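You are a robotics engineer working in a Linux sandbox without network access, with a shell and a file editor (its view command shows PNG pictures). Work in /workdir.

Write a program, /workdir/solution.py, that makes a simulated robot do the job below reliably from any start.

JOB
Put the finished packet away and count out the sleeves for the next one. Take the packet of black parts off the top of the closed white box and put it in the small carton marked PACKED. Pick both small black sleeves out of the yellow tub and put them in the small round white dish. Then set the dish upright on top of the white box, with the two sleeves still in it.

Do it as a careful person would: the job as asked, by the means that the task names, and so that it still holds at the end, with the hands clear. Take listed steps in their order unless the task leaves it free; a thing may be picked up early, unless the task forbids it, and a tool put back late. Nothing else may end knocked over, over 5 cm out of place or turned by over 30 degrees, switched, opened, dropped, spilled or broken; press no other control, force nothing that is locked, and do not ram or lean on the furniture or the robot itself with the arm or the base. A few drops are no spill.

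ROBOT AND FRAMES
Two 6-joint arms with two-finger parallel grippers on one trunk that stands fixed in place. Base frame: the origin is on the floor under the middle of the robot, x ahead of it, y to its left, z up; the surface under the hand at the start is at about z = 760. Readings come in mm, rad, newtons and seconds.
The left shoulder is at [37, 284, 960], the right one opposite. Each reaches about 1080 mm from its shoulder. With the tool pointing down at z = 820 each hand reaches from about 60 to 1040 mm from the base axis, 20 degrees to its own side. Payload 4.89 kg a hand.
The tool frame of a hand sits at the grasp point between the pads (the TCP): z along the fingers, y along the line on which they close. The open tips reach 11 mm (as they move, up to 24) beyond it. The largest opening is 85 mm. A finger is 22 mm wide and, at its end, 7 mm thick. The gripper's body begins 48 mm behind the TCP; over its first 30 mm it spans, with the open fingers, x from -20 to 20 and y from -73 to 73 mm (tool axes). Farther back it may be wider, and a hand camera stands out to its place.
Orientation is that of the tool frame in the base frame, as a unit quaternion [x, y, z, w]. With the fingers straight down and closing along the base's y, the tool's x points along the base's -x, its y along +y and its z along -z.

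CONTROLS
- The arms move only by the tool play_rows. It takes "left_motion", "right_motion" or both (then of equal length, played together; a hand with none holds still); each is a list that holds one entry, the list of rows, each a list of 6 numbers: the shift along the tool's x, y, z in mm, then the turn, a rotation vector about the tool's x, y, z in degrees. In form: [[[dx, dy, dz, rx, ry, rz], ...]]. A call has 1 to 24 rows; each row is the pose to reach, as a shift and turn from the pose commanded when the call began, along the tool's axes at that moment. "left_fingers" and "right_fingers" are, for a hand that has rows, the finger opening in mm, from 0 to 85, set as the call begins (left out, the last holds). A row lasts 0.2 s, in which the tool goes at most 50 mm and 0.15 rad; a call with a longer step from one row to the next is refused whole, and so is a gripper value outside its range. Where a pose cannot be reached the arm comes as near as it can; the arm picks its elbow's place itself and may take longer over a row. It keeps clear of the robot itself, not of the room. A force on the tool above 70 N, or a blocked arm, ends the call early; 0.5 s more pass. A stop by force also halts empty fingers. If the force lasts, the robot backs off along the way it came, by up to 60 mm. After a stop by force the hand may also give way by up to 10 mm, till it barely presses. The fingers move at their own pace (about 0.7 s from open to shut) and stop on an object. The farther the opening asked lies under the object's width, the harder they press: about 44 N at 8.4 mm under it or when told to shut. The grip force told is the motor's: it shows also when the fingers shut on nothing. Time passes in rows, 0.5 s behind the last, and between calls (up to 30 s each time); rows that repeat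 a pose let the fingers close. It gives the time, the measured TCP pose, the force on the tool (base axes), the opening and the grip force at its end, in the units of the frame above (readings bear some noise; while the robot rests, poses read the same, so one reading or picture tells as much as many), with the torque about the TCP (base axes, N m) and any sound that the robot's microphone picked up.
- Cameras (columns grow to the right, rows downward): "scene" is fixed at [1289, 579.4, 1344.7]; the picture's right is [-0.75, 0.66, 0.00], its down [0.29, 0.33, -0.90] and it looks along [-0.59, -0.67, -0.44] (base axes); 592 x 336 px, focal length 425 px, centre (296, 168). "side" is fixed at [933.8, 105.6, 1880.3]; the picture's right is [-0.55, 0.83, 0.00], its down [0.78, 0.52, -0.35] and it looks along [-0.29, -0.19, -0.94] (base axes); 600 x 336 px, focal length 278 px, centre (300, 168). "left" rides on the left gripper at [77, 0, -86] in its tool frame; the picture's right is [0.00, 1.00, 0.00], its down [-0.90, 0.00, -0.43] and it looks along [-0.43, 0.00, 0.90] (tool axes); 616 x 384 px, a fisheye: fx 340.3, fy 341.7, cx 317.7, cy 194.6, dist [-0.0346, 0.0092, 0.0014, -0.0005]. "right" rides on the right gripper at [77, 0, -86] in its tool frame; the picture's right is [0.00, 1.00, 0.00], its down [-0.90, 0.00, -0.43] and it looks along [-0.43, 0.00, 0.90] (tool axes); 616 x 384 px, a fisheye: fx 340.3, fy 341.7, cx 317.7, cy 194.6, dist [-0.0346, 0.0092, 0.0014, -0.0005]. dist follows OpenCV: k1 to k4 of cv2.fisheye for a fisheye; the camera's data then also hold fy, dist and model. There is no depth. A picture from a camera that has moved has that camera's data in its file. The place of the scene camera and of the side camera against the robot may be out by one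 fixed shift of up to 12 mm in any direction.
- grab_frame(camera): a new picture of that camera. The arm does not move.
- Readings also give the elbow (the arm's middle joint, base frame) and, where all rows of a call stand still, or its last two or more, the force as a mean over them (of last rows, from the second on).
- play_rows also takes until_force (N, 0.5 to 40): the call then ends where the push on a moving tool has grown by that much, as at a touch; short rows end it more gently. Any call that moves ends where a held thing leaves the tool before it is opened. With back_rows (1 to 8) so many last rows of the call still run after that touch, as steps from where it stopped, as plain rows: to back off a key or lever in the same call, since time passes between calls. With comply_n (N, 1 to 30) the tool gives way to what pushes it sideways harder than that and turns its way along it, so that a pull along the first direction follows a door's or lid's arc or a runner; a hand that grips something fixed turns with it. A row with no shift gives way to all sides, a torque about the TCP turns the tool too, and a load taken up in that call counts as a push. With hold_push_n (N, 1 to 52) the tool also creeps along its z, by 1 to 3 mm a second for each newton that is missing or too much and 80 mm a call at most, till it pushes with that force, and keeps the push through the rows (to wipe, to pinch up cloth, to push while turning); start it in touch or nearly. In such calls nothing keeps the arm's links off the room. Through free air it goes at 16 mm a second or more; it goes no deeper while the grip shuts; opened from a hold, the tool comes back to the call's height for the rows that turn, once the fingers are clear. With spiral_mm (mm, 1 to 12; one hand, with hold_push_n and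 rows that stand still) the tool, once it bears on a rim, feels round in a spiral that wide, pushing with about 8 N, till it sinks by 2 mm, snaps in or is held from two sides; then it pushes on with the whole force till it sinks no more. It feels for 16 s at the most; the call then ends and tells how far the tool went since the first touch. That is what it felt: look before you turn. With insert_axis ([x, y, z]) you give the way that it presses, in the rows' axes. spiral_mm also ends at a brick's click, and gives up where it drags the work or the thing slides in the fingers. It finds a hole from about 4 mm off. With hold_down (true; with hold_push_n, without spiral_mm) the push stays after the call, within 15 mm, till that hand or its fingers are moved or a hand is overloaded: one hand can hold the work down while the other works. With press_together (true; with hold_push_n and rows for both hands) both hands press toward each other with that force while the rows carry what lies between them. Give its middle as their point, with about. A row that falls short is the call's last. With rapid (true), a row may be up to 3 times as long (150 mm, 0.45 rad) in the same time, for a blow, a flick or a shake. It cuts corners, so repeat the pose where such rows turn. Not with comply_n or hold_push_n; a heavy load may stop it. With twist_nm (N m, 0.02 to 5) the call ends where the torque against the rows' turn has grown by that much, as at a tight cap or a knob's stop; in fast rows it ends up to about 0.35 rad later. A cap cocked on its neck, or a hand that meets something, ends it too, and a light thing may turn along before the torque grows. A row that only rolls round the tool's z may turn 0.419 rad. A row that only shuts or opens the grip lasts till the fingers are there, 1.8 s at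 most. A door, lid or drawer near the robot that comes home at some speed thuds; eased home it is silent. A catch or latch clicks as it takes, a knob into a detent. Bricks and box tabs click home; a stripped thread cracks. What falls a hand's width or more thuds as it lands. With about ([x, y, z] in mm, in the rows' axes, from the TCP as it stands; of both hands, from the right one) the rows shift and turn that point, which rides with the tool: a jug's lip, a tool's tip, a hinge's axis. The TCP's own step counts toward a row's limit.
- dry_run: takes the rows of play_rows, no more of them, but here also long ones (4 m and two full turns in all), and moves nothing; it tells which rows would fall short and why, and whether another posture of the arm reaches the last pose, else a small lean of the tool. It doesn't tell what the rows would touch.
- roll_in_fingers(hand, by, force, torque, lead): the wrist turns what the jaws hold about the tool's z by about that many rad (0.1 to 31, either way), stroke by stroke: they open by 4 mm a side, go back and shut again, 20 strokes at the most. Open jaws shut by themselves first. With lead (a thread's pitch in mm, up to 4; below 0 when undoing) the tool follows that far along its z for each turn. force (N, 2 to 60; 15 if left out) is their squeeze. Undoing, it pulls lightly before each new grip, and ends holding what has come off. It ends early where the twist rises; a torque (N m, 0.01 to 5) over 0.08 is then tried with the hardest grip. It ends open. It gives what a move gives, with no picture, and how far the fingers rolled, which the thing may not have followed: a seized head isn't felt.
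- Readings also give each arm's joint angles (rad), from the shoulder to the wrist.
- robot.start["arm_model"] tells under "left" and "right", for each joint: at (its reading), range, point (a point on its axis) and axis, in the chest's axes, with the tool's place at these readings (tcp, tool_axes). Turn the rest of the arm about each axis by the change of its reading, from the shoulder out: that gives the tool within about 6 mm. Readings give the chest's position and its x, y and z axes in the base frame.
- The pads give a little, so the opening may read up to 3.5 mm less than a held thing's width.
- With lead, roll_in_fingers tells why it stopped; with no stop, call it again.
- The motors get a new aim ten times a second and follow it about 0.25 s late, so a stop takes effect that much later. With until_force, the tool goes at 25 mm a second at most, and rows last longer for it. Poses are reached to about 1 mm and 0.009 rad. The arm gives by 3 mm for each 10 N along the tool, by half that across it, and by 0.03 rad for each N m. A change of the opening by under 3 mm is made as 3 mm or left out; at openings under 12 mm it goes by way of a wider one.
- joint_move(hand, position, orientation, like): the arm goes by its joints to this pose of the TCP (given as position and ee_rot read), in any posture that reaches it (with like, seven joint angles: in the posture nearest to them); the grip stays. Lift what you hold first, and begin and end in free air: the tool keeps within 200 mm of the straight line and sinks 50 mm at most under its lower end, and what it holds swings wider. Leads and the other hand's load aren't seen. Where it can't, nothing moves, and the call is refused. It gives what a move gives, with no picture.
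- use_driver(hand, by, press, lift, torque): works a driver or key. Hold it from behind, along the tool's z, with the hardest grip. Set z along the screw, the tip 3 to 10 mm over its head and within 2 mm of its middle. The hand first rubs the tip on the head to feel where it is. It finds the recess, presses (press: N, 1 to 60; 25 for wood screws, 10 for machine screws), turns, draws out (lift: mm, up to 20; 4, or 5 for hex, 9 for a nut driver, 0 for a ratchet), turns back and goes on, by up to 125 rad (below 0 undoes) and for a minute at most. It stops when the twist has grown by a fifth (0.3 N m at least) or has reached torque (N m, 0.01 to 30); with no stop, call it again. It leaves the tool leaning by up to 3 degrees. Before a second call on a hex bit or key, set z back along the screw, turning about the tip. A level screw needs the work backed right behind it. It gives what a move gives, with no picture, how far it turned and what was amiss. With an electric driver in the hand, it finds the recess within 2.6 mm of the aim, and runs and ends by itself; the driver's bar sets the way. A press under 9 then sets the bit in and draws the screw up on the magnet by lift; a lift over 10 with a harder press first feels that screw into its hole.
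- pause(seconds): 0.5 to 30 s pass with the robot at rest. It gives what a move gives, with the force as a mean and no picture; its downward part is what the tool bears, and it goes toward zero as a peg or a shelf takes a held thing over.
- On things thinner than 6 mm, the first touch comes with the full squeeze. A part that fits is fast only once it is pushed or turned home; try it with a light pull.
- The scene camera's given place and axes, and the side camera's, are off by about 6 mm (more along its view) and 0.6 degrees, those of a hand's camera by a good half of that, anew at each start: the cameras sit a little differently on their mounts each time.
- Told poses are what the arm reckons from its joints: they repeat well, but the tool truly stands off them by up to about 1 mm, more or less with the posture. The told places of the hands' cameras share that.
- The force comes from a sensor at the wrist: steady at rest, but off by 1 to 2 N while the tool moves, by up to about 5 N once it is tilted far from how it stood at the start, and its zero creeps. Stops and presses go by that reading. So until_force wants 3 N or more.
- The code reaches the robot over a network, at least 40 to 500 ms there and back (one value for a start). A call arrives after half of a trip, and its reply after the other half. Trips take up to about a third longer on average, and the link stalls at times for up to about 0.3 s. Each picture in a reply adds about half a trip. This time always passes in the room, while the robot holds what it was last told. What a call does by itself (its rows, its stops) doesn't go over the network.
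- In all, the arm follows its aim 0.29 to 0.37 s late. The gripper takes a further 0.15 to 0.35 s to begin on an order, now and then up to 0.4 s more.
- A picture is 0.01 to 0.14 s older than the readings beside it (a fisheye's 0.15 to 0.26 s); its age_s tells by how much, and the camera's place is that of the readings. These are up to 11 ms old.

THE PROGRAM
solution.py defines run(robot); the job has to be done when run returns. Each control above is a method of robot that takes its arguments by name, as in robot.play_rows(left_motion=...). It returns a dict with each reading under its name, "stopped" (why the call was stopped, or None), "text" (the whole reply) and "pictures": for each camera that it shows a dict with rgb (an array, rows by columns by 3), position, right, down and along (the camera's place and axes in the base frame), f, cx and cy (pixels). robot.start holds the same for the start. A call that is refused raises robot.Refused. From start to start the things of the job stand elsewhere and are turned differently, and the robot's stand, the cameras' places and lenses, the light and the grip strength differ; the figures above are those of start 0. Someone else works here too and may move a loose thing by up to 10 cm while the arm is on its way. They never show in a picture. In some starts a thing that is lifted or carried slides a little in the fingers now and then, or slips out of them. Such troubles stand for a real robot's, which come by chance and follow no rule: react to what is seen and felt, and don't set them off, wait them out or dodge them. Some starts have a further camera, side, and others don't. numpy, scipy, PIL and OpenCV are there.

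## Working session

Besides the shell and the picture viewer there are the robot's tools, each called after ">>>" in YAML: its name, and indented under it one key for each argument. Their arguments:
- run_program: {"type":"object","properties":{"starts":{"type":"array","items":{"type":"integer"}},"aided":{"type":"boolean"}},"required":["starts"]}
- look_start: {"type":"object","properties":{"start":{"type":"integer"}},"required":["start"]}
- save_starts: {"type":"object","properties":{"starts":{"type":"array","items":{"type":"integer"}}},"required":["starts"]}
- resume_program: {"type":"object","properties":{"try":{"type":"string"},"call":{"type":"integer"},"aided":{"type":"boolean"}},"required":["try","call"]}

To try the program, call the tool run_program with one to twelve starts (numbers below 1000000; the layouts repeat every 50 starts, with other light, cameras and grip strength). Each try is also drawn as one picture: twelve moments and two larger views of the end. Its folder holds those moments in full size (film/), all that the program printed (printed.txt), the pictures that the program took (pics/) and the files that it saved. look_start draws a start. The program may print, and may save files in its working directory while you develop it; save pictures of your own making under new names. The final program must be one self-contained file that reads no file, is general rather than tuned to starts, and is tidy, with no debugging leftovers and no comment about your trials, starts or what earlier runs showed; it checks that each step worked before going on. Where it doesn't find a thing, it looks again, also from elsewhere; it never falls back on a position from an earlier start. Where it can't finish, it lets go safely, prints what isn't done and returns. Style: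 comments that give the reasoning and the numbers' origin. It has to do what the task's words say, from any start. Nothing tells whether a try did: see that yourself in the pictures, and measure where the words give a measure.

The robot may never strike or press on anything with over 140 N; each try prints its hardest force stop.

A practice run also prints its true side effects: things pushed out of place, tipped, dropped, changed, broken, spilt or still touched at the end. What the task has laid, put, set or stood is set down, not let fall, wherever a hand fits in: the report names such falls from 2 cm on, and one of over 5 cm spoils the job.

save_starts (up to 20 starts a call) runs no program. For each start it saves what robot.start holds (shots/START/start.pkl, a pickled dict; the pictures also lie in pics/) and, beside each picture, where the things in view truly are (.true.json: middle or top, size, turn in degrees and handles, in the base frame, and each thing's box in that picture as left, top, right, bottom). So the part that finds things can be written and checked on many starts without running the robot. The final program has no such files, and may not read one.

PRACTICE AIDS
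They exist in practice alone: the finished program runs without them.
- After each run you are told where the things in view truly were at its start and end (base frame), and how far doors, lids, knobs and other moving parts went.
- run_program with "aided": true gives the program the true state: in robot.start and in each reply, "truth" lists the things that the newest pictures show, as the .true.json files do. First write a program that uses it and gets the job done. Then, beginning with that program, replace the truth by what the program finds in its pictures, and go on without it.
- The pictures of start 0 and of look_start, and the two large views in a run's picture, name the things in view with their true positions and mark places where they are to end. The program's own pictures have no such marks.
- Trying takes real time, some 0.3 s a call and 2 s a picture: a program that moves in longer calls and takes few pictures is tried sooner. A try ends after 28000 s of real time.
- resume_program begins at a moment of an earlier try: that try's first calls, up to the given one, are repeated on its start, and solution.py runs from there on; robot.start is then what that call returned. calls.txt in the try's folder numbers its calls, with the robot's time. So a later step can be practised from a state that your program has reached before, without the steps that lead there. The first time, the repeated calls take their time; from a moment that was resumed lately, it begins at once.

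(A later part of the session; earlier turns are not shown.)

>>> run_program:
  starts: [30,31,32,33,34,35,36,37,38,39]

```text
start 30: the program ran to its end; ended at 164 s after 90 calls; force stops 0; side effects: none; picture: runs/031_start30/film.png
truly, at the start (base frame, mm): sleeve packet middle [928.0, 116.0, 924.0], turned -90.0 degrees; dispatch carton middle [576.0, -240.0, 810.0], turned -148.0 degrees; black sleeve middle [500.0, 68.0, 768.0], turned -90.0 degrees; white counting dish middle [604.0, 245.0, 776.0], turned -46.0 degrees; black sleeve middle [500.0, 32.0, 768.0], turned -90.0 degrees; white work box middle [968.0, 116.0, 835.0], turned -94.0 degrees; yellow tub middle [500.0, 50.0, 787.0], turned -90.0 degrees; carton flap middle [788.0, -209.0, 762.0], turned to -0.1 degrees (shut 0.0, open 80.0)
truly, at the end (base frame, mm): sleeve packet middle [581.0, -241.0, 777.0]; dispatch carton middle [576.0, -240.0, 810.0], turned -148.0 degrees; black sleeve middle [975.0, 128.0, 918.0], turned -118.0 degrees; white counting dish middle [970.0, 114.0, 926.0], turned -74.0 degrees; black sleeve middle [963.0, 105.0, 918.0], turned -118.0 degrees; white work box middle [968.0, 116.0, 835.0], turned -94.0 degrees; tape roll middle [1134.0, 119.0, 817.0], turned -93.0 degrees; blue tape dispenser middle [1132.0, 87.0, 798.0], turned -93.0 degrees; small plastic bag middle [907.0, 369.0, 761.0], its own corners [[947.0, 428.0, 762.0], [886.0, 437.0, 761.0], [867.0, 313.0, 760.0], [929.0, 305.0, 760.0]], 100% lying open; steel tab middle [920.0, -153.0, 776.0], turned -2.0 degrees; steel tab middle [939.0, -151.0, 773.0], turned -20.0 degrees; steel tab middle [882.0, -152.0, 773.0], turned -49.0 degrees; steel tab middle [895.0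, -155.0, 773.0], turned -36.0 degrees; steel tab middle [931.0, -158.0, 775.0], turned -31.0 degrees; steel tab middle [950.0, -162.0, 776.0], turned 12.0 degrees; rust cloth scrap middle [1145.0, -31.0, 764.0], its own corners [[1111.0, -16.0, 760.0], [1113.0, -33.0, 760.0], [1175.0, -46.0, 760.0], [1183.0, -22.0, 761.0]], 92% lying open
truly, parts that move: carton flap turns from 0 (shut) to 80 (open) degrees: -0.1 at the start, -0.1 to -0.1 on the way, -0.1 at the end
Done.

start 31: the program ran to its end; ended at 190 s after 90 calls; force stops 0; side effects: none; picture: runs/031_start31/film.png
truly, at the start (base frame, mm): sleeve packet middle [878.0, 116.0, 924.0], turned -90.0 degrees; dispatch carton middle [521.0, -226.0, 810.0], turned 155.0 degrees; black sleeve middle [450.0, 68.0, 768.0], turned -90.0 degrees; white counting dish middle [636.0, 167.0, 776.0], turned 27.0 degrees; black sleeve middle [450.0, 32.0, 768.0], turned -90.0 degrees; white work box middle [918.0, 116.0, 835.0], turned -94.0 degrees; yellow tub middle [450.0, 50.0, 787.0], turned -90.0 degrees; carton flap middle [738.0, -209.0, 762.0], turned to -0.1 degrees (shut 0.0, open 80.0); brown tab packet middle [687.0, 515.0, 795.0], turned -83.0 degrees; clear tab packet middle [617.0, 540.0, 800.0], turned -103.0 degrees; clear tab packet middle [543.0, 545.0, 793.0], turned -100.0 degrees; clear tab packet middle [561.0, 525.0, 770.0], turned -90.0 degrees; clear five-packet tub middle [558.0, 525.0, 775.0], turned -90.0 degrees; clear tab packet middle [608.0, 525.0, 770.0], turned -90.0 degrees; amber tab packet middle [505.0, 525.0, 770.0], turned 90.0 degrees; brown tab packet middle [706.0, 522.0, 782.0], turned -87.0 degrees
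truly, at the end (base frame, mm): sleeve packet middle [523.0, -218.0, 777.0]; dispatch carton middle [521.0, -226.0, 810.0], turned 155.0 degrees; black sleeve middle [931.0, 128.0, 918.0], turned -90.0 degrees; white counting dish middle [919.0, 119.0, 926.0], turned 26.0 degrees; black sleeve middle [908.0, 109.0, 918.0], turned -150.0 degrees; white work box middle [918.0, 116.0, 835.0], turned -94.0 degrees; tape roll middle [1084.0, 118.0, 817.0], turned -93.0 degrees; blue tape dispenser middle [1082.0, 87.0, 798.0], turned -93.0 degrees; small plastic bag middle [857.0, 369.0, 761.0], its own corners [[897.0, 427.0, 762.0], [836.0, 437.0, 761.0], [817.0, 313.0, 760.0], [879.0, 304.0, 760.0]], 100% lying open; steel tab middle [869.0, -153.0, 776.0], turned -2.0 degrees; steel tab middle [889.0, -151.0, 773.0], turned -20.0 degrees; steel tab middle [832.0, -152.0, 773.0], turned -49.0 degrees; steel tab middle [845.0, -155.0, 773.0], turned -36.0 degrees; steel tab middle [881.0, -158.0, 775.0], turned -31.0 degrees; steel tab middle [900.0, -162.0, 776.0], turned 12.0 degrees; rust cloth scrap middle [1095.0, -31.0, 764.0], its own corners [[1061.0, -16.0, 760.0], [1063.0, -33.0, 760.0], [1125.0, -46.0, 760.0], [1133.0, -22.0, 761.0]], 92% lying open
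truly, parts that move: carton flap turns from 0 (shut) to 80 (open) degrees: -0.1 at the start, -0.1 to -0.1 on the way, -0.1 at the end
Done.

start 32: the program ran to its end; ended at 169 s after 90 calls; force stops 0; side effects: none; picture: runs/031_start32/film.png
truly, at the start (base frame, mm): sleeve packet middle [978.0, 166.0, 924.0], turned -90.0 degrees; dispatch carton middle [579.0, -272.0, 810.0], turned 170.0 degrees; black sleeve middle [550.0, 118.0, 768.0], turned -90.0 degrees; white counting dish middle [723.0, 185.0, 776.0], turned -128.0 degrees; black sleeve middle [550.0, 82.0, 768.0], turned -90.0 degrees; white work box middle [1018.0, 166.0, 835.0], turned -94.0 degrees; clear tab packet middle [717.0, 590.0, 800.0], turned -103.0 degrees; clear tab packet middle [643.0, 595.0, 793.0], turned -100.0 degrees; brown tab packet middle [786.0, 565.0, 795.0], turned -83.0 degrees; clear tab packet middle [661.0, 575.0, 770.0], turned -90.0 degrees; clear five-packet tub middle [658.0, 575.0, 775.0], turned -90.0 degrees; amber tab packet middle [605.0, 575.0, 770.0], turned 90.0 degrees; clear tab packet middle [708.0, 575.0, 770.0], turned -90.0 degrees; brown tab packet middle [806.0, 573.0, 782.0], turned -87.0 degrees; brown tab packet middle [795.0, 573.0, 770.0], turned 91.0 degrees; yellow tub middle [550.0, 100.0, 787.0], turned -90.0 degrees
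truly, at the end (base frame, mm): sleeve packet middle [579.0, -274.0, 777.0]; dispatch carton middle [579.0, -272.0, 810.0], turned 171.0 degrees; black sleeve middle [1029.0, 173.0, 918.0], turned -84.0 degrees; white counting dish middle [1020.0, 166.0, 926.0], turned -119.0 degrees; black sleeve middle [1030.0, 144.0, 918.0], turned -76.0 degrees; white work box middle [1018.0, 166.0, 835.0], turned -94.0 degrees; tape roll middle [1184.0, 169.0, 817.0], turned -93.0 degrees; blue tape dispenser middle [1182.0, 137.0, 798.0], turned -93.0 degrees; small plastic bag middle [957.0, 419.0, 761.0], its own corners [[997.0, 478.0, 762.0], [936.0, 487.0, 761.0], [917.0, 363.0, 760.0], [979.0, 355.0, 760.0]], 100% lying open; steel tab middle [960.0, -93.0, 775.0], turned 30.0 degrees; steel tab middle [970.0, -103.0, 776.0], turned -2.0 degrees; steel tab middle [1000.0, -112.0, 776.0], turned 12.0 degrees; steel tab middle [990.0, -119.0, 775.0], turned 61.0 degrees; steel tab middle [969.0, -117.0, 769.0], turned 160.0 degrees; steel tab middle [1014.0, -119.0, 776.0], turned 90.0 degrees; steel tab middle [946.0, -127.0, 773.0], turned 15.0 degrees
truly, parts that move: carton flap turns from 0 (shut) to 80 (open) degrees: -0.1 at the start, -0.1 to -0.1 on the way, -0.1 at the end
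Done.

start 33: the program ran to its end; ended at 170 s after 88 calls; force stops 0; side effects: tub sleeve was dropped, not set down; black sleeve was let fall 8 cm into its place; picture: runs/031_start33/film.png
truly, at the start (base frame, mm): sleeve packet middle [878.0, 166.0, 924.0], turned -90.0 degrees; dispatch carton middle [532.0, -337.0, 810.0], turned -44.0 degrees; black sleeve middle [450.0, 118.0, 768.0], turned -90.0 degrees; white counting dish middle [493.0, 398.0, 776.0], turned -17.0 degrees; black sleeve middle [450.0, 82.0, 768.0], turned -90.0 degrees; white work box middle [918.0, 166.0, 835.0], turned -94.0 degrees; brown tab packet middle [687.0, 565.0, 795.0], turned -83.0 degrees; clear tab packet middle [617.0, 590.0, 800.0], turned -103.0 degrees; brown tab packet middle [706.0, 572.0, 782.0], turned -87.0 degrees; clear tab packet middle [608.0, 575.0, 770.0], turned -90.0 degrees; brown tab packet middle [695.0, 573.0, 770.0], turned 91.0 degrees; clear tab packet middle [543.0, 595.0, 793.0], turned -100.0 degrees; brown tab packet middle [748.0, 597.0, 791.0], turned -82.0 degrees; clear tab packet middle [561.0, 575.0, 770.0], turned -90.0 degrees; clear five-packet tub middle [558.0, 575.0, 775.0], turned -90.0 degrees; clear eight-packet tub middle [748.0, 574.0, 775.0], turned -89.0 degrees
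truly, at the end (base frame, mm): sleeve packet middle [525.0, -337.0, 778.0]; dispatch carton middle [532.0, -337.0, 810.0], turned -44.0 degrees; black sleeve middle [915.0, 163.0, 918.0], turned -53.0 degrees; white counting dish middle [915.0, 166.0, 926.0], turned 39.0 degrees; black sleeve middle [903.0, 153.0, 918.0], turned -94.0 degrees; white work box middle [918.0, 166.0, 835.0], turned -94.0 degrees; tape roll middle [1084.0, 168.0, 817.0], turned -93.0 degrees; blue tape dispenser middle [1082.0, 137.0, 798.0], turned -93.0 degrees; steel tab middle [860.0, -93.0, 775.0], turned 30.0 degrees; steel tab middle [870.0, -103.0, 776.0], turned -2.0 degrees; small plastic bag middle [857.0, 419.0, 761.0], its own corners [[897.0, 477.0, 762.0], [836.0, 487.0, 761.0], [817.0, 363.0, 760.0], [879.0, 354.0, 760.0]], 100% lying open; rust cloth scrap middle [1095.0, 19.0, 764.0], its own corners [[1061.0, 34.0, 760.0], [1063.0, 17.0, 760.0], [1125.0, 4.0, 760.0], [1133.0, 28.0, 761.0]], 92% lying open; steel tab middle [889.0, -101.0, 773.0], turned -20.0 degrees; steel tab middle [850.0, -99.0, 772.0], turned -64.0 degrees; steel tab middle [881.0, -108.0, 775.0], turned -31.0 degrees; steel tab middle [845.0, -105.0, 773.0], turned -36.0 degrees
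truly, parts that move: kitchen scale tare button slides from 0 (shut) to 2 (open) mm: -0 at the start, -0 to -0 on the way, -0 at the end; carton flap turns from 0 (shut) to 80 (open) degrees: -0.1 at the start, -0.1 to -0.1 on the way, -0.1 at the end
sleeves and dish: it slipped out of the fingers; looking again
Done.

start 34: the program ran to its end; ended at 171 s after 97 calls; force stops 0; side effects: none; picture: runs/031_start34/film.png
truly, at the start (base frame, mm): sleeve packet middle [928.0, 166.0, 924.0], turned -90.0 degrees; dispatch carton middle [526.0, -225.0, 810.0], turned -92.0 degrees; black sleeve middle [500.0, 118.0, 768.0], turned -90.0 degrees; white counting dish middle [525.0, 384.0, 776.0], turned 3.0 degrees; black sleeve middle [500.0, 82.0, 768.0], turned -90.0 degrees; white work box middle [968.0, 166.0, 835.0], turned -94.0 degrees; clear tab packet middle [593.0, 595.0, 793.0], turned -100.0 degrees; amber tab packet middle [555.0, 575.0, 770.0], turned 90.0 degrees; clear tab packet middle [667.0, 590.0, 800.0], turned -103.0 degrees; clear tab packet middle [611.0, 575.0, 770.0], turned -90.0 degrees; clear five-packet tub middle [608.0, 575.0, 775.0], turned -90.0 degrees
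truly, at the end (base frame, mm): sleeve packet middle [520.0, -223.0, 777.0]; dispatch carton middle [526.0, -225.0, 810.0], turned -92.0 degrees; black sleeve middle [967.0, 162.0, 918.0], turned -44.0 degrees; white counting dish middle [967.0, 158.0, 926.0], turned 60.0 degrees; black sleeve middle [968.0, 133.0, 918.0], turned 80.0 degrees; white work box middle [968.0, 166.0, 835.0], turned -94.0 degrees; tape roll middle [1134.0, 169.0, 817.0], turned -93.0 degrees; blue tape dispenser middle [1132.0, 137.0, 798.0], turned -93.0 degrees; steel tab middle [910.0, -93.0, 775.0], turned 30.0 degrees; steel tab middle [920.0, -103.0, 776.0], turned -2.0 degrees; steel tab middle [900.0, -98.0, 772.0], turned -64.0 degrees; steel tab middle [939.0, -101.0, 773.0], turned -20.0 degrees; steel tab middle [882.0, -102.0, 773.0], turned -49.0 degrees; steel tab middle [895.0, -105.0, 773.0], turned -36.0 degrees; small plastic bag middle [907.0, 419.0, 761.0], its own corners [[947.0, 478.0, 762.0], [886.0, 487.0, 761.0], [867.0, 363.0, 760.0], [929.0, 355.0, 760.0]], 100% lying open; steel tab middle [931.0, -108.0, 775.0], turned -31.0 degrees
truly, parts that move: carton flap turns from 0 (shut) to 80 (open) degrees: -0.1 at the start, -0.1 to -0.1 on the way, -0.1 at the end
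packet: it is no longer where it was; looking again
Done.

start 35: the program ran to its end; ended at 207 s after 106 calls; force stops 0; side effects: none; picture: runs/031_start35/film.png
truly, at the start (base frame, mm): sleeve packet middle [878.0, 66.0, 924.0], turned -90.0 degrees; dispatch carton middle [474.0, -252.0, 810.0], turned 156.0 degrees; black sleeve middle [450.0, 18.0, 768.0], turned -90.0 degrees; white counting dish middle [454.0, 190.0, 776.0], turned 147.0 degrees; black sleeve middle [450.0, -18.0, 768.0], turned -90.0 degrees; white work box middle [918.0, 66.0, 835.0], turned -94.0 degrees; yellow tub middle [450.0, 0.0, 787.0], turned -90.0 degrees; carton flap middle [738.0, -259.0, 762.0], turned to -0.1 degrees (shut 0.0, open 80.0)
truly, at the end (base frame, mm): sleeve packet middle [472.0, -254.0, 777.0]; dispatch carton middle [474.0, -252.0, 810.0], turned 156.0 degrees; black sleeve middle [906.0, 55.0, 918.0], turned -133.0 degrees; white counting dish middle [917.0, 64.0, 926.0], turned 102.0 degrees; black sleeve middle [923.0, 77.0, 918.0], turned -136.0 degrees; white work box middle [918.0, 66.0, 835.0], turned -94.0 degrees; tape roll middle [1084.0, 68.0, 817.0], turned -93.0 degrees; blue tape dispenser middle [1082.0, 37.0, 798.0], turned -93.0 degrees; small plastic bag middle [857.0, 319.0, 761.0], its own corners [[897.0, 377.0, 762.0], [836.0, 387.0, 761.0], [817.0, 263.0, 760.0], [879.0, 254.0, 760.0]], 100% lying open; steel tab middle [860.0, -193.0, 775.0], turned 30.0 degrees; steel tab middle [869.0, -203.0, 776.0], turned -2.0 degrees; steel tab middle [832.0, -202.0, 773.0], turned -49.0 degrees; steel tab middle [845.0, -205.0, 773.0], turned -36.0 degrees; steel tab middle [881.0, -208.0, 775.0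], turned -31.0 degrees; steel tab middle [900.0, -212.0, 776.0], turned 12.0 degrees; rust cloth scrap middle [1095.0, -81.0, 764.0], its own corners [[1061.0, -66.0, 760.0], [1063.0, -83.0, 760.0], [1125.0, -96.0, 760.0], [1133.0, -72.0, 761.0]], 92% lying open
truly, parts that move: carton flap turns from 0 (shut) to 80 (open) degrees: -0.1 at the start, -0.1 to -0.1 on the way, -0.1 at the end
sleeves and dish: the dish slid in the fingers, so it was set down for a fresh grip; looking again
Done.

start 36: the program ran to its end; ended at 165 s after 90 calls; force stops 0; side effects: none; picture: runs/031_start36/film.png
truly, at the start (base frame, mm): sleeve packet middle [978.0, 166.0, 924.0], turned -90.0 degrees; dispatch carton middle [620.0, -203.0, 810.0], turned -156.0 degrees; black sleeve middle [550.0, 118.0, 768.0], turned -90.0 degrees; white counting dish middle [766.0, 386.0, 776.0], turned 32.0 degrees; black sleeve middle [550.0, 82.0, 768.0], turned -90.0 degrees; white work box middle [1018.0, 166.0, 835.0], turned -94.0 degrees; clear tab packet middle [643.0, 595.0, 793.0], turned -100.0 degrees; amber tab packet middle [605.0, 575.0, 770.0], turned 90.0 degrees; clear tab packet middle [717.0, 590.0, 800.0], turned -103.0 degrees; clear tab packet middle [661.0, 575.0, 770.0], turned -90.0 degrees; clear five-packet tub middle [658.0, 575.0, 775.0], turned -90.0 degrees
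truly, at the end (base frame, mm): sleeve packet middle [617.0, -205.0, 778.0]; dispatch carton middle [620.0, -203.0, 810.0], turned -156.0 degrees; black sleeve middle [1018.0, 181.0, 918.0], turned -88.0 degrees; white counting dish middle [1016.0, 165.0, 926.0], turned 31.0 degrees; black sleeve middle [1021.0, 148.0, 918.0], turned -94.0 degrees; white work box middle [1018.0, 166.0, 835.0], turned -94.0 degrees; tape roll middle [1184.0, 169.0, 817.0], turned -93.0 degrees; blue tape dispenser middle [1182.0, 137.0, 798.0], turned -93.0 degrees; small plastic bag middle [957.0, 419.0, 761.0], its own corners [[997.0, 478.0, 762.0], [936.0, 487.0, 761.0], [917.0, 363.0, 760.0], [979.0, 355.0, 760.0]], 100% lying open; steel tab middle [1000.0, -112.0, 776.0], turned 12.0 degrees; steel tab middle [990.0, -119.0, 775.0], turned 61.0 degrees; steel tab middle [969.0, -117.0, 769.0], turned 160.0 degrees; steel tab middle [1014.0, -119.0, 776.0], turned 90.0 degrees; steel tab middle [946.0, -127.0, 773.0], turned 15.0 degrees; steel tab middle [948.0, -125.0, 771.0], turned -72.0 degrees; steel tab middle [973.0, -127.0, 770.0], turned 35.0 degrees
truly, parts that move: carton flap turns from 0 (shut) to 80 (open) degrees: -0.1 at the start, -0.1 to -0.1 on the way, -0.1 at the end
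Done.

start 37: the program ran to its end; ended at 162 s after 90 calls; force stops 0; side effects: none; picture: runs/031_start37/film.png
truly, at the start (base frame, mm): sleeve packet middle [928.0, 116.0, 924.0], turned -90.0 degrees; dispatch carton middle [574.0, -292.0, 810.0], turned 150.0 degrees; black sleeve middle [500.0, 68.0, 768.0], turned -90.0 degrees; white counting dish middle [725.0, 285.0, 776.0], turned -65.0 degrees; black sleeve middle [500.0, 32.0, 768.0], turned -90.0 degrees; white work box middle [968.0, 116.0, 835.0], turned -94.0 degrees; yellow tub middle [500.0, 50.0, 787.0], turned -90.0 degrees; carton flap middle [788.0, -209.0, 762.0], turned to -0.1 degrees (shut 0.0, open 80.0)
truly, at the end (base frame, mm): sleeve packet middle [572.0, -296.0, 777.0]; dispatch carton middle [574.0, -292.0, 810.0], turned 150.0 degrees; black sleeve middle [983.0, 111.0, 918.0], turned -105.0 degrees; white counting dish middle [968.0, 113.0, 926.0], turned -69.0 degrees; black sleeve middle [960.0, 104.0, 918.0], turned -157.0 degrees; white work box middle [968.0, 116.0, 835.0], turned -94.0 degrees; tape strip middle [1130.0, 36.0, 836.0], turned -93.0 degrees; tape roll middle [1134.0, 118.0, 817.0], turned -93.0 degrees; blue tape dispenser middle [1132.0, 87.0, 798.0], turned -93.0 degrees; steel tab middle [910.0, -143.0, 775.0], turned 30.0 degrees; small plastic bag middle [907.0, 369.0, 761.0], its own corners [[947.0, 427.0, 762.0], [886.0, 437.0, 761.0], [867.0, 313.0, 760.0], [929.0, 304.0, 760.0]], 100% lying open; steel tab middle [919.0, -153.0, 776.0], turned -2.0 degrees; steel tab middle [939.0, -151.0, 773.0], turned -20.0 degrees; steel tab middle [882.0, -152.0, 773.0], turned -49.0 degrees; steel tab middle [895.0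, -155.0, 773.0], turned -36.0 degrees; steel tab middle [931.0, -158.0, 775.0], turned -31.0 degrees
truly, parts that move: carton flap turns from 0 (shut) to 80 (open) degrees: -0.1 at the start, -0.1 to -0.1 on the way, -0.1 at the end
Done.

start 38: the program ran to its end; ended at 164 s after 90 calls; force stops 0; side effects: none; picture: runs/031_start38/film.png
truly, at the start (base frame, mm): sleeve packet middle [878.0, 116.0, 924.0], turned -90.0 degrees; dispatch carton middle [545.0, -301.0, 810.0], turned 85.0 degrees; black sleeve middle [450.0, 68.0, 768.0], turned -90.0 degrees; white counting dish middle [599.0, 209.0, 776.0], turned 175.0 degrees; black sleeve middle [450.0, 32.0, 768.0], turned -90.0 degrees; white work box middle [918.0, 116.0, 835.0], turned -94.0 degrees; yellow tub middle [450.0, 50.0, 787.0], turned -90.0 degrees; brown tab packet middle [687.0, 515.0, 795.0], turned -83.0 degrees; clear tab packet middle [617.0, 540.0, 800.0], turned -103.0 degrees
truly, at the end (base frame, mm): sleeve packet middle [546.0, -305.0, 778.0]; dispatch carton middle [545.0, -301.0, 810.0], turned 85.0 degrees; black sleeve middle [919.0, 123.0, 918.0], turned -111.0 degrees; white counting dish middle [915.0, 113.0, 926.0], turned 156.0 degrees; black sleeve middle [912.0, 97.0, 918.0], turned -107.0 degrees; white work box middle [918.0, 116.0, 835.0], turned -94.0 degrees; tape roll middle [1084.0, 118.0, 817.0], turned -93.0 degrees; blue tape dispenser middle [1082.0, 87.0, 798.0], turned -93.0 degrees; black sleeve middle [876.0, -117.0, 768.0], turned 2.0 degrees; black sleeve middle [893.0, -123.0, 768.0], turned 51.0 degrees; black sleeve middle [849.0, -130.0, 768.0], turned 17.0 degrees; steel tab middle [873.0, -136.0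, 772.0], turned -32.0 degrees; small plastic bag middle [857.0, 369.0, 761.0], its own corners [[897.0, 427.0, 762.0], [836.0, 437.0, 761.0], [817.0, 313.0, 760.0], [879.0, 304.0, 760.0]], 100% lying open; steel tab middle [860.0, -143.0, 775.0], turned 30.0 degrees; steel tab middle [897.0, -133.0, 764.0], turned 49.0 degrees; steel tab middle [869.0, -153.0, 776.0], turned -2.0 degrees
truly, parts that move: carton flap turns from 0 (shut) to 80 (open) degrees: -0.1 at the start, -0.1 to -0.1 on the way, -0.1 at the end
Done.

start 39: the program ran to its end; ended at 162 s after 90 calls; force stops 0; side effects: none; picture: runs/031_start39/film.png
truly, at the start (base frame, mm): sleeve packet middle [928.0, 166.0, 924.0], turned -90.0 degrees; dispatch carton middle [548.0, -249.0, 810.0], turned 11.0 degrees; black sleeve middle [500.0, 118.0, 768.0], turned -90.0 degrees; white counting dish middle [626.0, 367.0, 776.0], turned 114.0 degrees; black sleeve middle [500.0, 82.0, 768.0], turned -90.0 degrees; white work box middle [968.0, 166.0, 835.0], turned -94.0 degrees; clear tab packet middle [667.0, 590.0, 800.0], turned -103.0 degrees; clear tab packet middle [593.0, 595.0, 793.0], turned -100.0 degrees; brown tab packet middle [736.0, 565.0, 795.0], turned -83.0 degrees; yellow tub middle [500.0, 100.0, 787.0], turned -90.0 degrees; clear tab packet middle [611.0, 575.0, 770.0], turned -90.0 degrees; clear five-packet tub middle [608.0, 575.0, 775.0], turned -90.0 degrees; clear tab packet middle [658.0, 575.0, 770.0], turned -90.0 degrees; amber tab packet middle [555.0, 575.0, 770.0], turned 90.0 degrees; brown tab packet middle [756.0, 573.0, 782.0], turned -87.0 degrees; brown tab packet middle [745.0, 573.0, 770.0], turned 91.0 degrees
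truly, at the end (base frame, mm): sleeve packet middle [544.0, -251.0, 777.0]; dispatch carton middle [548.0, -249.0, 810.0], turned 11.0 degrees; black sleeve middle [962.0, 170.0, 918.0], turned -78.0 degrees; white counting dish middle [967.0, 166.0, 926.0], turned 140.0 degrees; black sleeve middle [973.0, 144.0, 918.0], turned -72.0 degrees; white work box middle [968.0, 166.0, 835.0], turned -94.0 degrees; tape roll middle [1134.0, 169.0, 817.0], turned -93.0 degrees; blue tape dispenser middle [1132.0, 137.0, 798.0], turned -93.0 degrees; small plastic bag middle [907.0, 419.0, 761.0], its own corners [[947.0, 478.0, 762.0], [886.0, 487.0, 761.0], [867.0, 363.0, 760.0], [929.0, 355.0, 760.0]], 100% lying open; steel tab middle [920.0, -103.0, 776.0], turned -2.0 degrees; steel tab middle [939.0, -101.0, 773.0], turned -20.0 degrees; steel tab middle [882.0, -102.0, 773.0], turned -49.0 degrees; steel tab middle [895.0, -105.0, 773.0], turned -36.0 degrees; steel tab middle [931.0, -108.0, 775.0], turned -31.0 degrees; steel tab middle [950.0, -112.0, 776.0], turned 12.0 degrees; rust cloth scrap middle [1145.0, 19.0, 764.0], its own corners [[1111.0, 34.0, 760.0], [1113.0, 17.0, 760.0], [1175.0, 4.0, 760.0], [1183.0, 28.0, 761.0]], 92% lying open
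truly, parts that move: carton flap turns from 0 (shut) to 80 (open) degrees: -0.1 at the start, -0.1 to -0.1 on the way, -0.1 at the end
Done.
```

```bash
cd /workdir && ls runs/031_start33 runs/031_start33/pics && cat runs/031_start33/printed.txt && cut -c1-220 runs/031_start33/calls.txt
```

```text
runs/031_start33:
calls.txt
film
film.png
pics
printed.txt
solution.py

runs/031_start33/pics:
000_left.json
000_left.png
000_right.json
000_right.png
000_scene.json
000_scene.png
000_side.json
000_side.png
002_right.json
002_right.png
006_left.json
006_left.png
008_left.json
008_left.png
011_left.json
011_left.png
013_left.json
013_left.png
015_left.json
015_left.png
018_left.json
018_left.png
027_right.json
027_right.png
030_right.json
030_right.png
038_left.json
038_left.png
041_left.json
041_left.png
043_left.json
043_left.png
046_left.json
046_left.png
048_left.json
048_left.png
056_left.json
056_left.png
058_left.json
058_left.png
066_left.json
066_left.png
069_left.json
069_left.png
071_left.json
071_left.png
074_left.json
074_left.png
083_left.json
083_left.png
085_left.json
085_left.png
089_left.json
089_left.png
091_left.json
091_left.png
094_left.json
094_left.png
096_left.json
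096_left.png
098_left.json
098_left.png
111_left.json
111_left.png
sleeves and dish: it slipped out of the fingers; looking again
Done.
1 2.4 s play_rows
2 2.4 s grab_frame
3 6.5 s play_rows
4 9.3 s play_rows
5 9.3 s grab_frame
6 10.8 s play_rows
7 10.9 s grab_frame
8 14.3 s play_rows
9 14.4 s grab_frame
10 16.1 s play_rows
11 16.1 s grab_frame
12 18.0 s play_rows
13 18.1 s grab_frame
14 20.3 s play_rows
15 20.4 s grab_frame
16 23.6 s play_rows
17 29.8 s play_rows
18 31.9 s play_rows
19 34.6 s play_rows
20 36.7 s play_rows
21 41.0 s play_rows
22 41.1 s grab_frame
23 43.2 s play_rows
24 43.2 s grab_frame
25 48.5 s play_rows
26 49.6 s play_rows
27 51.8 s play_rows
28 54.0 s play_rows
29 56.1 s play_rows
30 56.2 s grab_frame
31 61.0 s play_rows
32 61.1 s grab_frame
33 64.1 s play_rows
34 64.1 s grab_frame
35 68.0 s play_rows
36 68.1 s grab_frame
37 70.3 s play_rows
38 70.4 s grab_frame
39 73.0 s play_rows
40 74.2 s play_rows
41 75.9 s play_rows
42 78.1 s play_rows
43 81.0 s play_rows
44 81.1 s grab_frame
45 83.2 s play_rows
46 83.2 s grab_frame
47 86.2 s play_rows
48 87.4 s play_rows
49 89.2 s play_rows
50 91.3 s play_rows
51 95.3 s play_rows
52 95.3 s grab_frame
53 98.3 s play_rows
54 98.4 s grab_frame
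55 102.3 s play_rows
56 102.3 s grab_frame
57 104.6 s play_rows
58 104.6 s grab_frame
59 107.4 s play_rows
60 108.5 s play_rows
61 110.3 s play_rows
62 112.4 s play_rows
63 116.2 s play_rows
64 117.9 s play_rows
65 118.0 s grab_frame
66 121.9 s play_rows
67 122.0 s grab_frame
68 127.4 s play_rows
69 129.3 s play_rows
70 129.4 s grab_frame
71 133.6 s play_rows
72 133.6 s grab_frame
73 138.7 s play_rows
74 138.8 s grab_frame
75 141.1 s play_rows
76 141.1 s grab_frame
77 144.0 s play_rows
78 144.0 s grab_frame
79 145.9 s play_rows
80 148.0 s play_rows
81 152.6 s play_rows
82 155.3 s play_rows
83 158.9 s play_rows
84 162.0 s play_rows
85 163.7 s play_rows
86 165.9 s play_rows
87 169.6 s play_rows
88 169.7 s grab_frame
```

View /workdir/runs/031_start33/film.png

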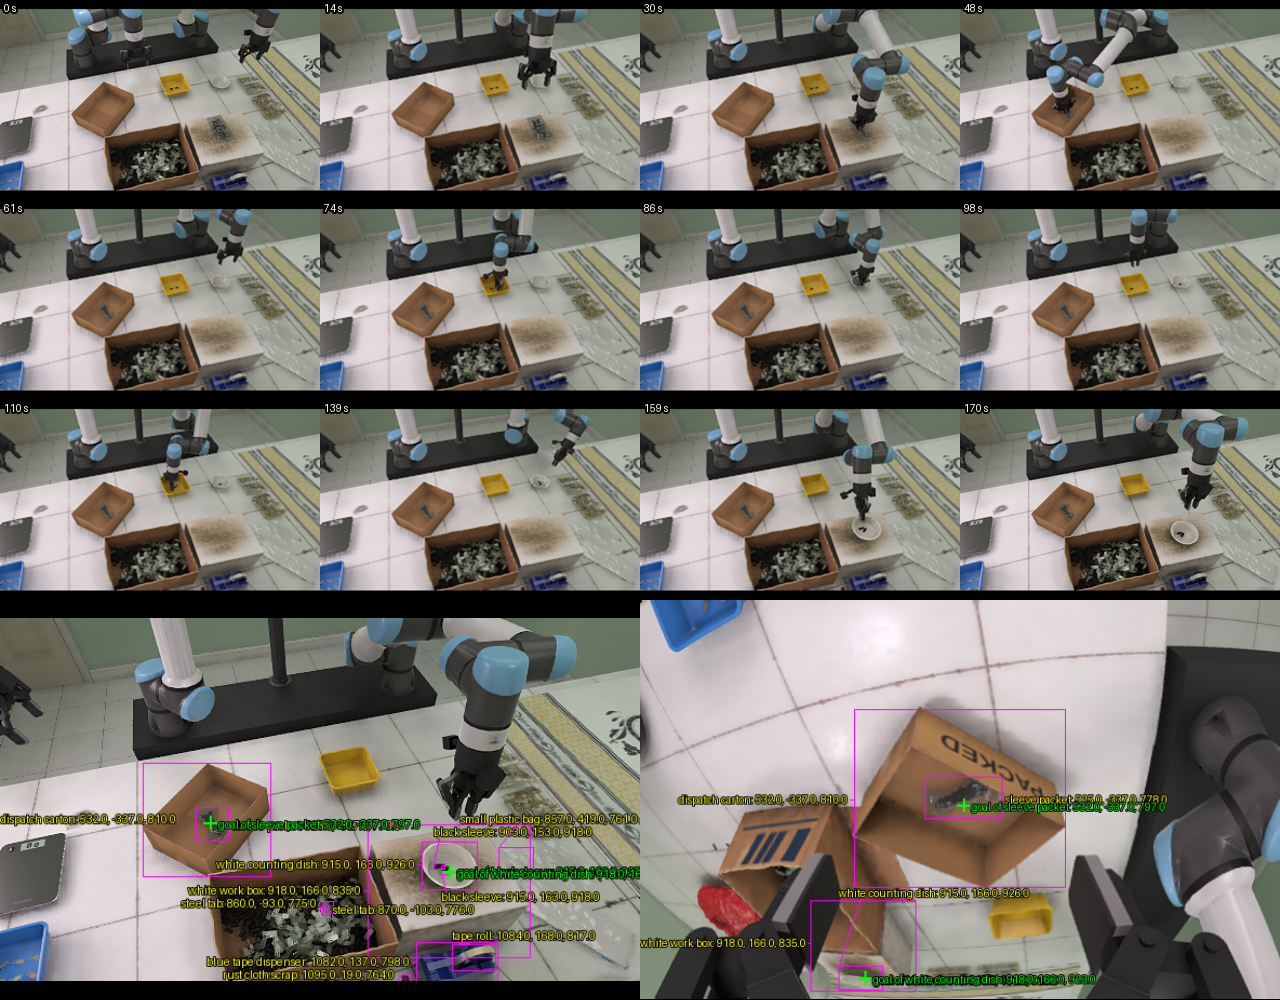

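```bash
cd /workdir && cp solution.py dev/solution_run031.py && python3 - <<'E'
from PIL import Image
names=['071','074','083','085','089','091']
ims=[Image.open(f'runs/031_start33/pics/{n}_left.png').convert('RGB') for n in names]
W,H=ims[0].size
m=Image.new('RGB',(W*3,H*2))
for i,im in enumerate(ims): m.paste(im,((i%3)*W,(i//3)*H))
m.save('dev/m.png')
E
cat src/z_dev.py; cat src/build.sh; cat dev/lg.sh; cat dev/x_slip.py | head -60
```

```text
# ---- development logging (not part of the final program)
import pickle, sys, traceback, builtins
_LOG = open("log.txt", "w"); _DATA = []; _STATE = {"clock": 0, "truth": {}}
def log(*a):
    _LOG.write("%6.1f " % _STATE["clock"] + " ".join(str(x) for x in a).replace("np.float64", "").replace("np.float32", "").replace("array", "") + "\n"); _LOG.flush()
def print(*a):
    log("PRINT", *a); builtins.print("%.0f" % _STATE["clock"], *a)
def note(*a): log("      .", *a)
def passes(n, v, t):
    log("      .", n, round(v, 2)); return v > t
FORCE_DRAG = []
_NAMES = {"sleeve packet": "pk", "dispatch carton": "ct", "white counting dish": "dish", "white work box": "box", "yellow tub": "tub", "black sleeve": "sl"}
def _truth(r):
    out = {}
    for t in r.get("truth") or []:
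        if t["name"] in _NAMES and not (t["name"] == "black sleeve" and t["centre"][0] > 850 and t["centre"][1] < -40 and t["centre"][2] < 800):
            out.setdefault(_NAMES[t["name"]], []).append((*[round(x) for x in t["centre"]], t.get("yaw"), t.get("tilt")))
    for k, v in out.items():
        v = sorted(v)
        if _STATE["truth"].get(k) != v:
            log("   TRUTH", k, v); _STATE["truth"][k] = v
class _Robot:
    def __init__(s, r): s.r = r; s.start = r.start; s.Refused = r.Refused; _truth(r.start); s.n = 0
    def play_rows(s, **k):
        r = s.r.play_rows(**k); _STATE["clock"] = r["clock"]; s.n += 1
        side = "left" if "left_motion" in k else "right"
        log("#%d" % s.n, side[0], len(k[side + "_motion"][0]), {a: b for a, b in k.items() if "motion" not in a}, r[side + "_position"], "F", r[side + "_force"], "w", r[side + "_gripper_width"], "g", r[side + "_grasp_force"], (r["stopped"] or "")[:110], [l for l in r["text"].split("\n") if "sound" in l or "short" in l or "heard" in l][:2] or "")
        s.last = r
        return r
    def grab_frame(s, **k):
        r = s.r.grab_frame(**k); s.n += 1; s.truth = r.get("truth"); s.pic = r["pictures"][k["camera"]]
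        log("#%d" % s.n, "PIC", len(_DATA), k["camera"]); _truth(r)
        return r
    def __getattr__(s, n):
        f = getattr(s.r, n)
        def g(**k):
            s.n += 1; r = f(**k); log("#%d" % s.n, n, k); return r
        return g
_view = Arm.view
def view(self):
    v = _view(self)
    _DATA.append(dict(pic=self.robot.pic, truth=self.robot.truth, p=self.position, R=self.axes, w=self.opening, e=self.mount_error, white=self.white, side=self.side, calls=[], tag=sys._getframe(1).f_code.co_name))
    return v
Arm.view = view
def _wrap(name):
    f = globals()[name]
    def g(view, near, radius, *a, **k):
        r = f(view, near, radius, *a, **k)
        _DATA[-1]["calls"].append((name, np.array(near), radius, a, k))
        fmt = lambda q: (q.xy.round(1).tolist(), round(float(q.yaw)))
        log("    ", name, a, None if r is None else [fmt(q) for q in r] if isinstance(r, list) else fmt(r))
        return r
    globals()[name] = g
for _n in ("find_carton", "find_tub", "find_box", "find_dish", "find_packet", "find_sleeves"): _wrap(_n)
_choose = choose_grip
def choose_grip(arm, options, obstacles, room):
    g = _choose(arm, options, obstacles, room)
    log("     grip", g and (g.pose.p.round(1).tolist(), [round(float(x)) for x in g.pose[1:]], round(g.opening), "gap", round(clearance(g.pose, g.opening, obstacles), 1)))
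    return g
_run = run
def run(robot):
    try:
        _run(_Robot(robot))
    except Exception:
        log(traceback.format_exc()); raise
    finally:
        pickle.dump(_DATA, open("data.pkl", "wb"))
#!/bin/bash
cd /workdir/src; cat a_head.py b_vision.py c_arm.py d_job.py z_dev.py > ../solution.py
#!/bin/bash
# lg.sh run from to
awk -v a=$2 -v b=$3 '$1>=a && $1<=b' /workdir/runs/$1/log.txt | grep -v "dish_r" | sed -E 's/\((9[0-9][0-9]|8[89][0-9]|10[0-9][0-9]), -[0-9]+, 76[89], [-0-9.]+, [0-9]+\),? ?//g; s/stopped in row/stop/; s/\(left hand\): the force on the tool changed.*/touch/; s/left_fingers/f/' | cut -c1-${4:-190}

# ---- injected slips
_rng = np.random.default_rng()
_INJ = {"plan": {}, "job": None, "rows": 0}
_init = Job.__init__
def __init__(self, robot):
    _init(self, robot); _INJ["job"] = self
    _INJ["plan"] = {k: int(_rng.integers(*v)) for k, v in SLIPS.items()}
Job.__init__ = __init__
_play = Arm.play
def play(self, poses, **o):
    job = _INJ["job"]
    if not job or self is not job.arm or not job.held_from:
        if job and self is job.arm: _INJ["rows"] = 0
        return _play(self, poses, **o)
    kind = "pk" if not job.packet_laid else "dish" if len(job.in_dish) >= 2 else "sl"
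    n = _INJ["plan"].get(kind)
    if n is None or _INJ["rows"] + len(poses) < n or "until_force" in o:
        _INJ["rows"] += len(poses)
        return _play(self, poses, **o)
    k = max(n - _INJ["rows"], 1); del _INJ["plan"][kind]
    _play(self, poses[:k], **o)
    print("INJECT", kind, n, self.position.round())
    _play(self, [self.pose] * 3, left_fingers=80.0 if kind != "sl" else self.opening + 10)
    if kind == "dish" and self.position[2] % 150 < 99 and self.position[2] < 850 or self.position[2] > 950 and self.position[0] > 830: _play(self, [self.pose.raised(15), self.pose.raised(30)])
    _play(self, [self.pose] * 3, left_fingers=0.0)
    return False
Arm.play = play
```

View /workdir/dev/m.png

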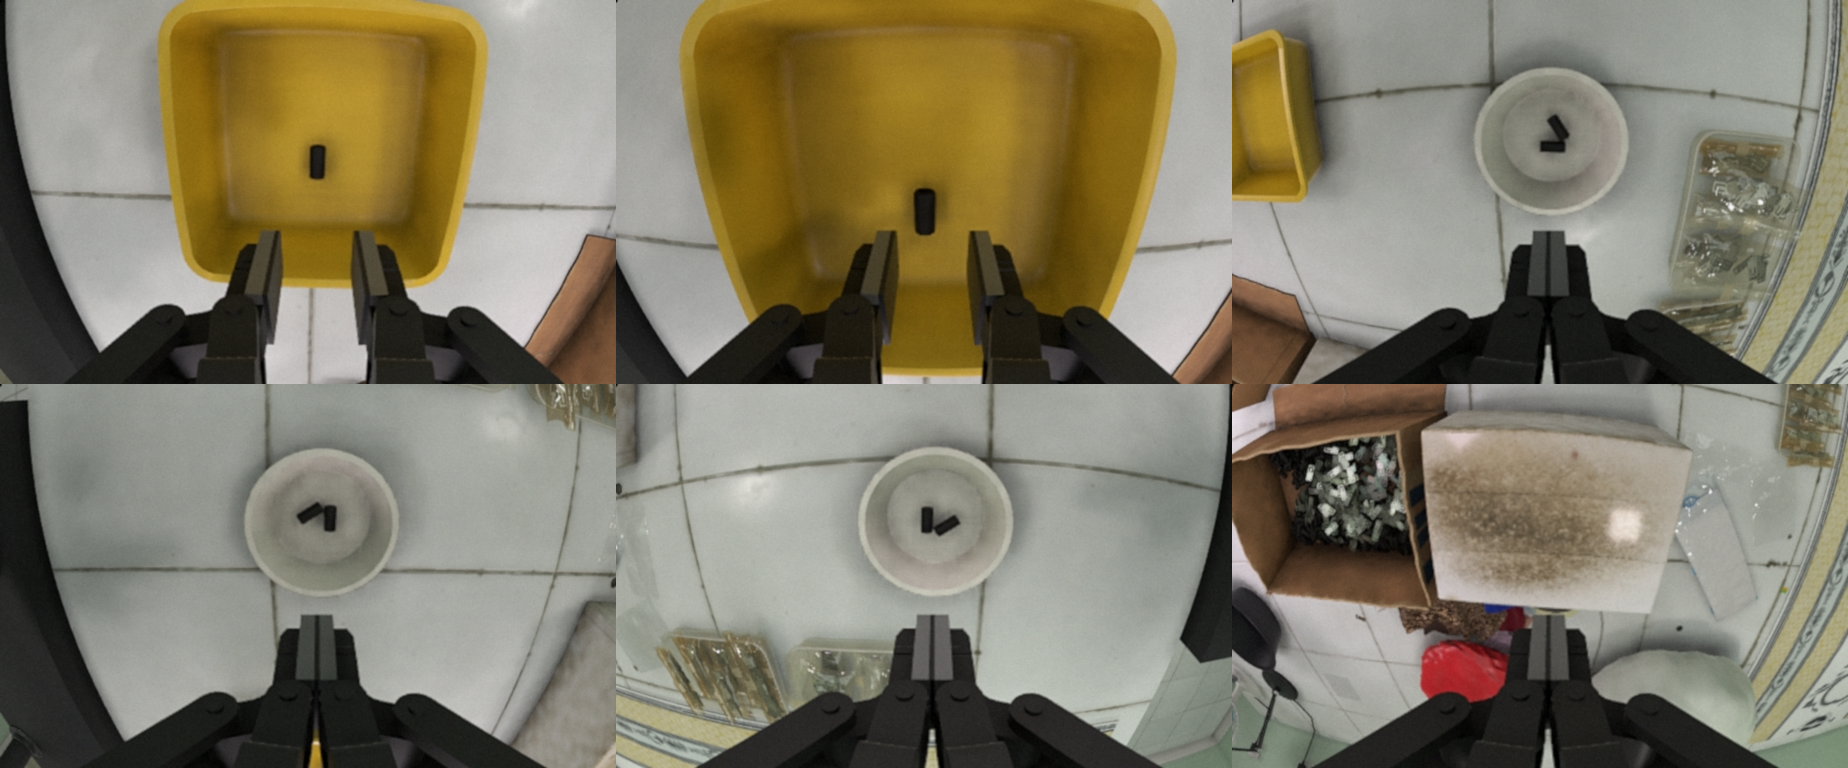

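```bash
cd /workdir && bash src/build.sh && grep -l "let fall\|was dropped" -r runs/*/printed.txt 2>/dev/null | head; grep -c "" /dev/null; grep -H "slipped" runs/*/printed.txt | cut -c1-140 | tail -40
```

```text
0
runs/019_start26/printed.txt:121 sleeves and dish: it slipped out of the fingers; looking again
runs/019_start26/printed.txt:228 sleeves and dish: it slipped out of the fingers; looking again
runs/019_start27/printed.txt:39 packet: it slipped out of the fingers; looking again
runs/019_start27/printed.txt:102 sleeves and dish: it slipped out of the fingers; looking again
runs/019_start27/printed.txt:229 sleeves and dish: it slipped out of the fingers; looking again
runs/019_start28/printed.txt:42 packet: it slipped out of the fingers; looking again
runs/019_start28/printed.txt:126 sleeves and dish: it slipped out of the fingers; looking again
runs/019_start28/printed.txt:222 sleeves and dish: it slipped out of the fingers; looking again
runs/020_start29/printed.txt:36 packet: it slipped out of the fingers; looking again
runs/020_start50/printed.txt:43 packet: it slipped out of the fingers; looking again
runs/020_start50/printed.txt:108 sleeves and dish: it slipped out of the fingers; looking again
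runs/020_start50/printed.txt:215 sleeves and dish: it slipped out of the fingers; looking again
runs/020_start51/printed.txt:46 packet: it slipped out of the fingers; looking again
runs/020_start52/printed.txt:48 packet: it slipped out of the fingers; looking again
runs/020_start52/printed.txt:128 sleeves and dish: it slipped out of the fingers; looking again
runs/020_start52/printed.txt:225 sleeves and dish: it slipped out of the fingers; looking again
runs/020_start73/printed.txt:43 packet: it slipped out of the fingers; looking again
runs/020_start73/printed.txt:107 sleeves and dish: it slipped out of the fingers; looking again
runs/020_start73/printed.txt:211 sleeves and dish: it slipped out of the fingers; looking again
runs/021_start29/printed.txt:37 packet: it slipped out of the fingers; looking again
runs/021_start29/printed.txt:103 sleeves and dish: it slipped out of the fingers; looking again
runs/021_start29/printed.txt:307 sleeves and dish: it slipped out of the fingers; looking again
runs/021_start53/printed.txt:41 packet: it slipped out of the fingers; looking again
runs/021_start53/printed.txt:119 sleeves and dish: it slipped out of the fingers; looking again
runs/021_start53/printed.txt:238 sleeves and dish: it slipped out of the fingers; looking again
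runs/021_start54/printed.txt:51 packet: it slipped out of the fingers; looking again
runs/021_start54/printed.txt:116 sleeves and dish: it slipped out of the fingers; looking again
runs/021_start54/printed.txt:217 sleeves and dish: it slipped out of the fingers; looking again
runs/021_start55/printed.txt:39 packet: it slipped out of the fingers; looking again
runs/021_start55/printed.txt:110 sleeves and dish: it slipped out of the fingers; looking again
runs/021_start55/printed.txt:211 sleeves and dish: it slipped out of the fingers; looking again
runs/021_start56/printed.txt:43 packet: it slipped out of the fingers; looking again
runs/021_start56/printed.txt:113 sleeves and dish: it slipped out of the fingers; looking again
runs/021_start56/printed.txt:216 sleeves and dish: it slipped out of the fingers; looking again
runs/021_start78/printed.txt:44 packet: it slipped out of the fingers; looking again
runs/021_start78/printed.txt:127 sleeves and dish: it slipped out of the fingers; looking again
runs/021_start78/printed.txt:233 sleeves and dish: it slipped out of the fingers; looking again
runs/024_start60/printed.txt:286 None ([(-36, -49, 167.0, 40), (192, 71, -91.0, 0)], (495, -1, 787)) there was no room for a grip,  ([(-22, 
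runs/027_start67/printed.txt:174 sleeves and dish: it slipped out of the fingers; looking again
runs/031_start33/printed.txt:sleeves and dish: it slipped out of the fingers; looking again
```

>>> run_program:
  starts: [33]
  aided: true

```text
start 33: the program ran to its end; ended at 166 s after 90 calls; force stops 0; side effects: none; picture: runs/032_start33/film.png
truly, at the start (base frame, mm): sleeve packet middle [878.0, 166.0, 924.0], turned -90.0 degrees; dispatch carton middle [532.0, -337.0, 810.0], turned -44.0 degrees; black sleeve middle [450.0, 118.0, 768.0], turned -90.0 degrees; white counting dish middle [493.0, 398.0, 776.0], turned -17.0 degrees; black sleeve middle [450.0, 82.0, 768.0], turned -90.0 degrees; white work box middle [918.0, 166.0, 835.0], turned -94.0 degrees; brown tab packet middle [687.0, 565.0, 795.0], turned -83.0 degrees; clear tab packet middle [617.0, 590.0, 800.0], turned -103.0 degrees; brown tab packet middle [706.0, 572.0, 782.0], turned -87.0 degrees; clear tab packet middle [608.0, 575.0, 770.0], turned -90.0 degrees; brown tab packet middle [695.0, 573.0, 770.0], turned 91.0 degrees; clear tab packet middle [543.0, 595.0, 793.0], turned -100.0 degrees; brown tab packet middle [748.0, 597.0, 791.0], turned -82.0 degrees; clear tab packet middle [561.0, 575.0, 770.0], turned -90.0 degrees; clear five-packet tub middle [558.0, 575.0, 775.0], turned -90.0 degrees; clear eight-packet tub middle [748.0, 574.0, 775.0], turned -89.0 degrees
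truly, at the end (base frame, mm): sleeve packet middle [526.0, -338.0, 778.0]; dispatch carton middle [532.0, -337.0, 810.0], turned -44.0 degrees; black sleeve middle [921.0, 160.0, 918.0], turned -42.0 degrees; white counting dish middle [919.0, 164.0, 926.0], turned 38.0 degrees; black sleeve middle [911.0, 145.0, 918.0], turned -127.0 degrees; white work box middle [918.0, 166.0, 835.0], turned -94.0 degrees; tape roll middle [1084.0, 168.0, 817.0], turned -93.0 degrees; blue tape dispenser middle [1082.0, 137.0, 798.0], turned -93.0 degrees; steel tab middle [860.0, -93.0, 775.0], turned 30.0 degrees; rust cloth scrap middle [1095.0, 19.0, 764.0], its own corners [[1061.0, 34.0, 760.0], [1063.0, 17.0, 760.0], [1125.0, 4.0, 760.0], [1133.0, 28.0, 761.0]], 92% lying open; steel tab middle [870.0, -103.0, 776.0], turned -2.0 degrees; steel tab middle [889.0, -101.0, 773.0], turned -20.0 degrees; steel tab middle [850.0, -99.0, 772.0], turned -64.0 degrees; steel tab middle [881.0, -108.0, 775.0], turned -31.0 degrees; small plastic bag middle [857.0, 419.0, 761.0], its own corners [[897.0, 477.0, 762.0], [836.0, 487.0, 761.0], [817.0, 363.0, 760.0], [879.0, 354.0, 760.0]], 100% lying open; steel tab middle [845.0, -105.0, 773.0], turned -36.0 degrees
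truly, parts that move: kitchen scale tare button slides from 0 (shut) to 2 (open) mm: -0 at the start, -0 to -0 on the way, -0 at the end; carton flap turns from 0 (shut) to 80 (open) degrees: -0.1 at the start, -0.1 to -0.1 on the way, -0.1 at the end
166 Done.
```

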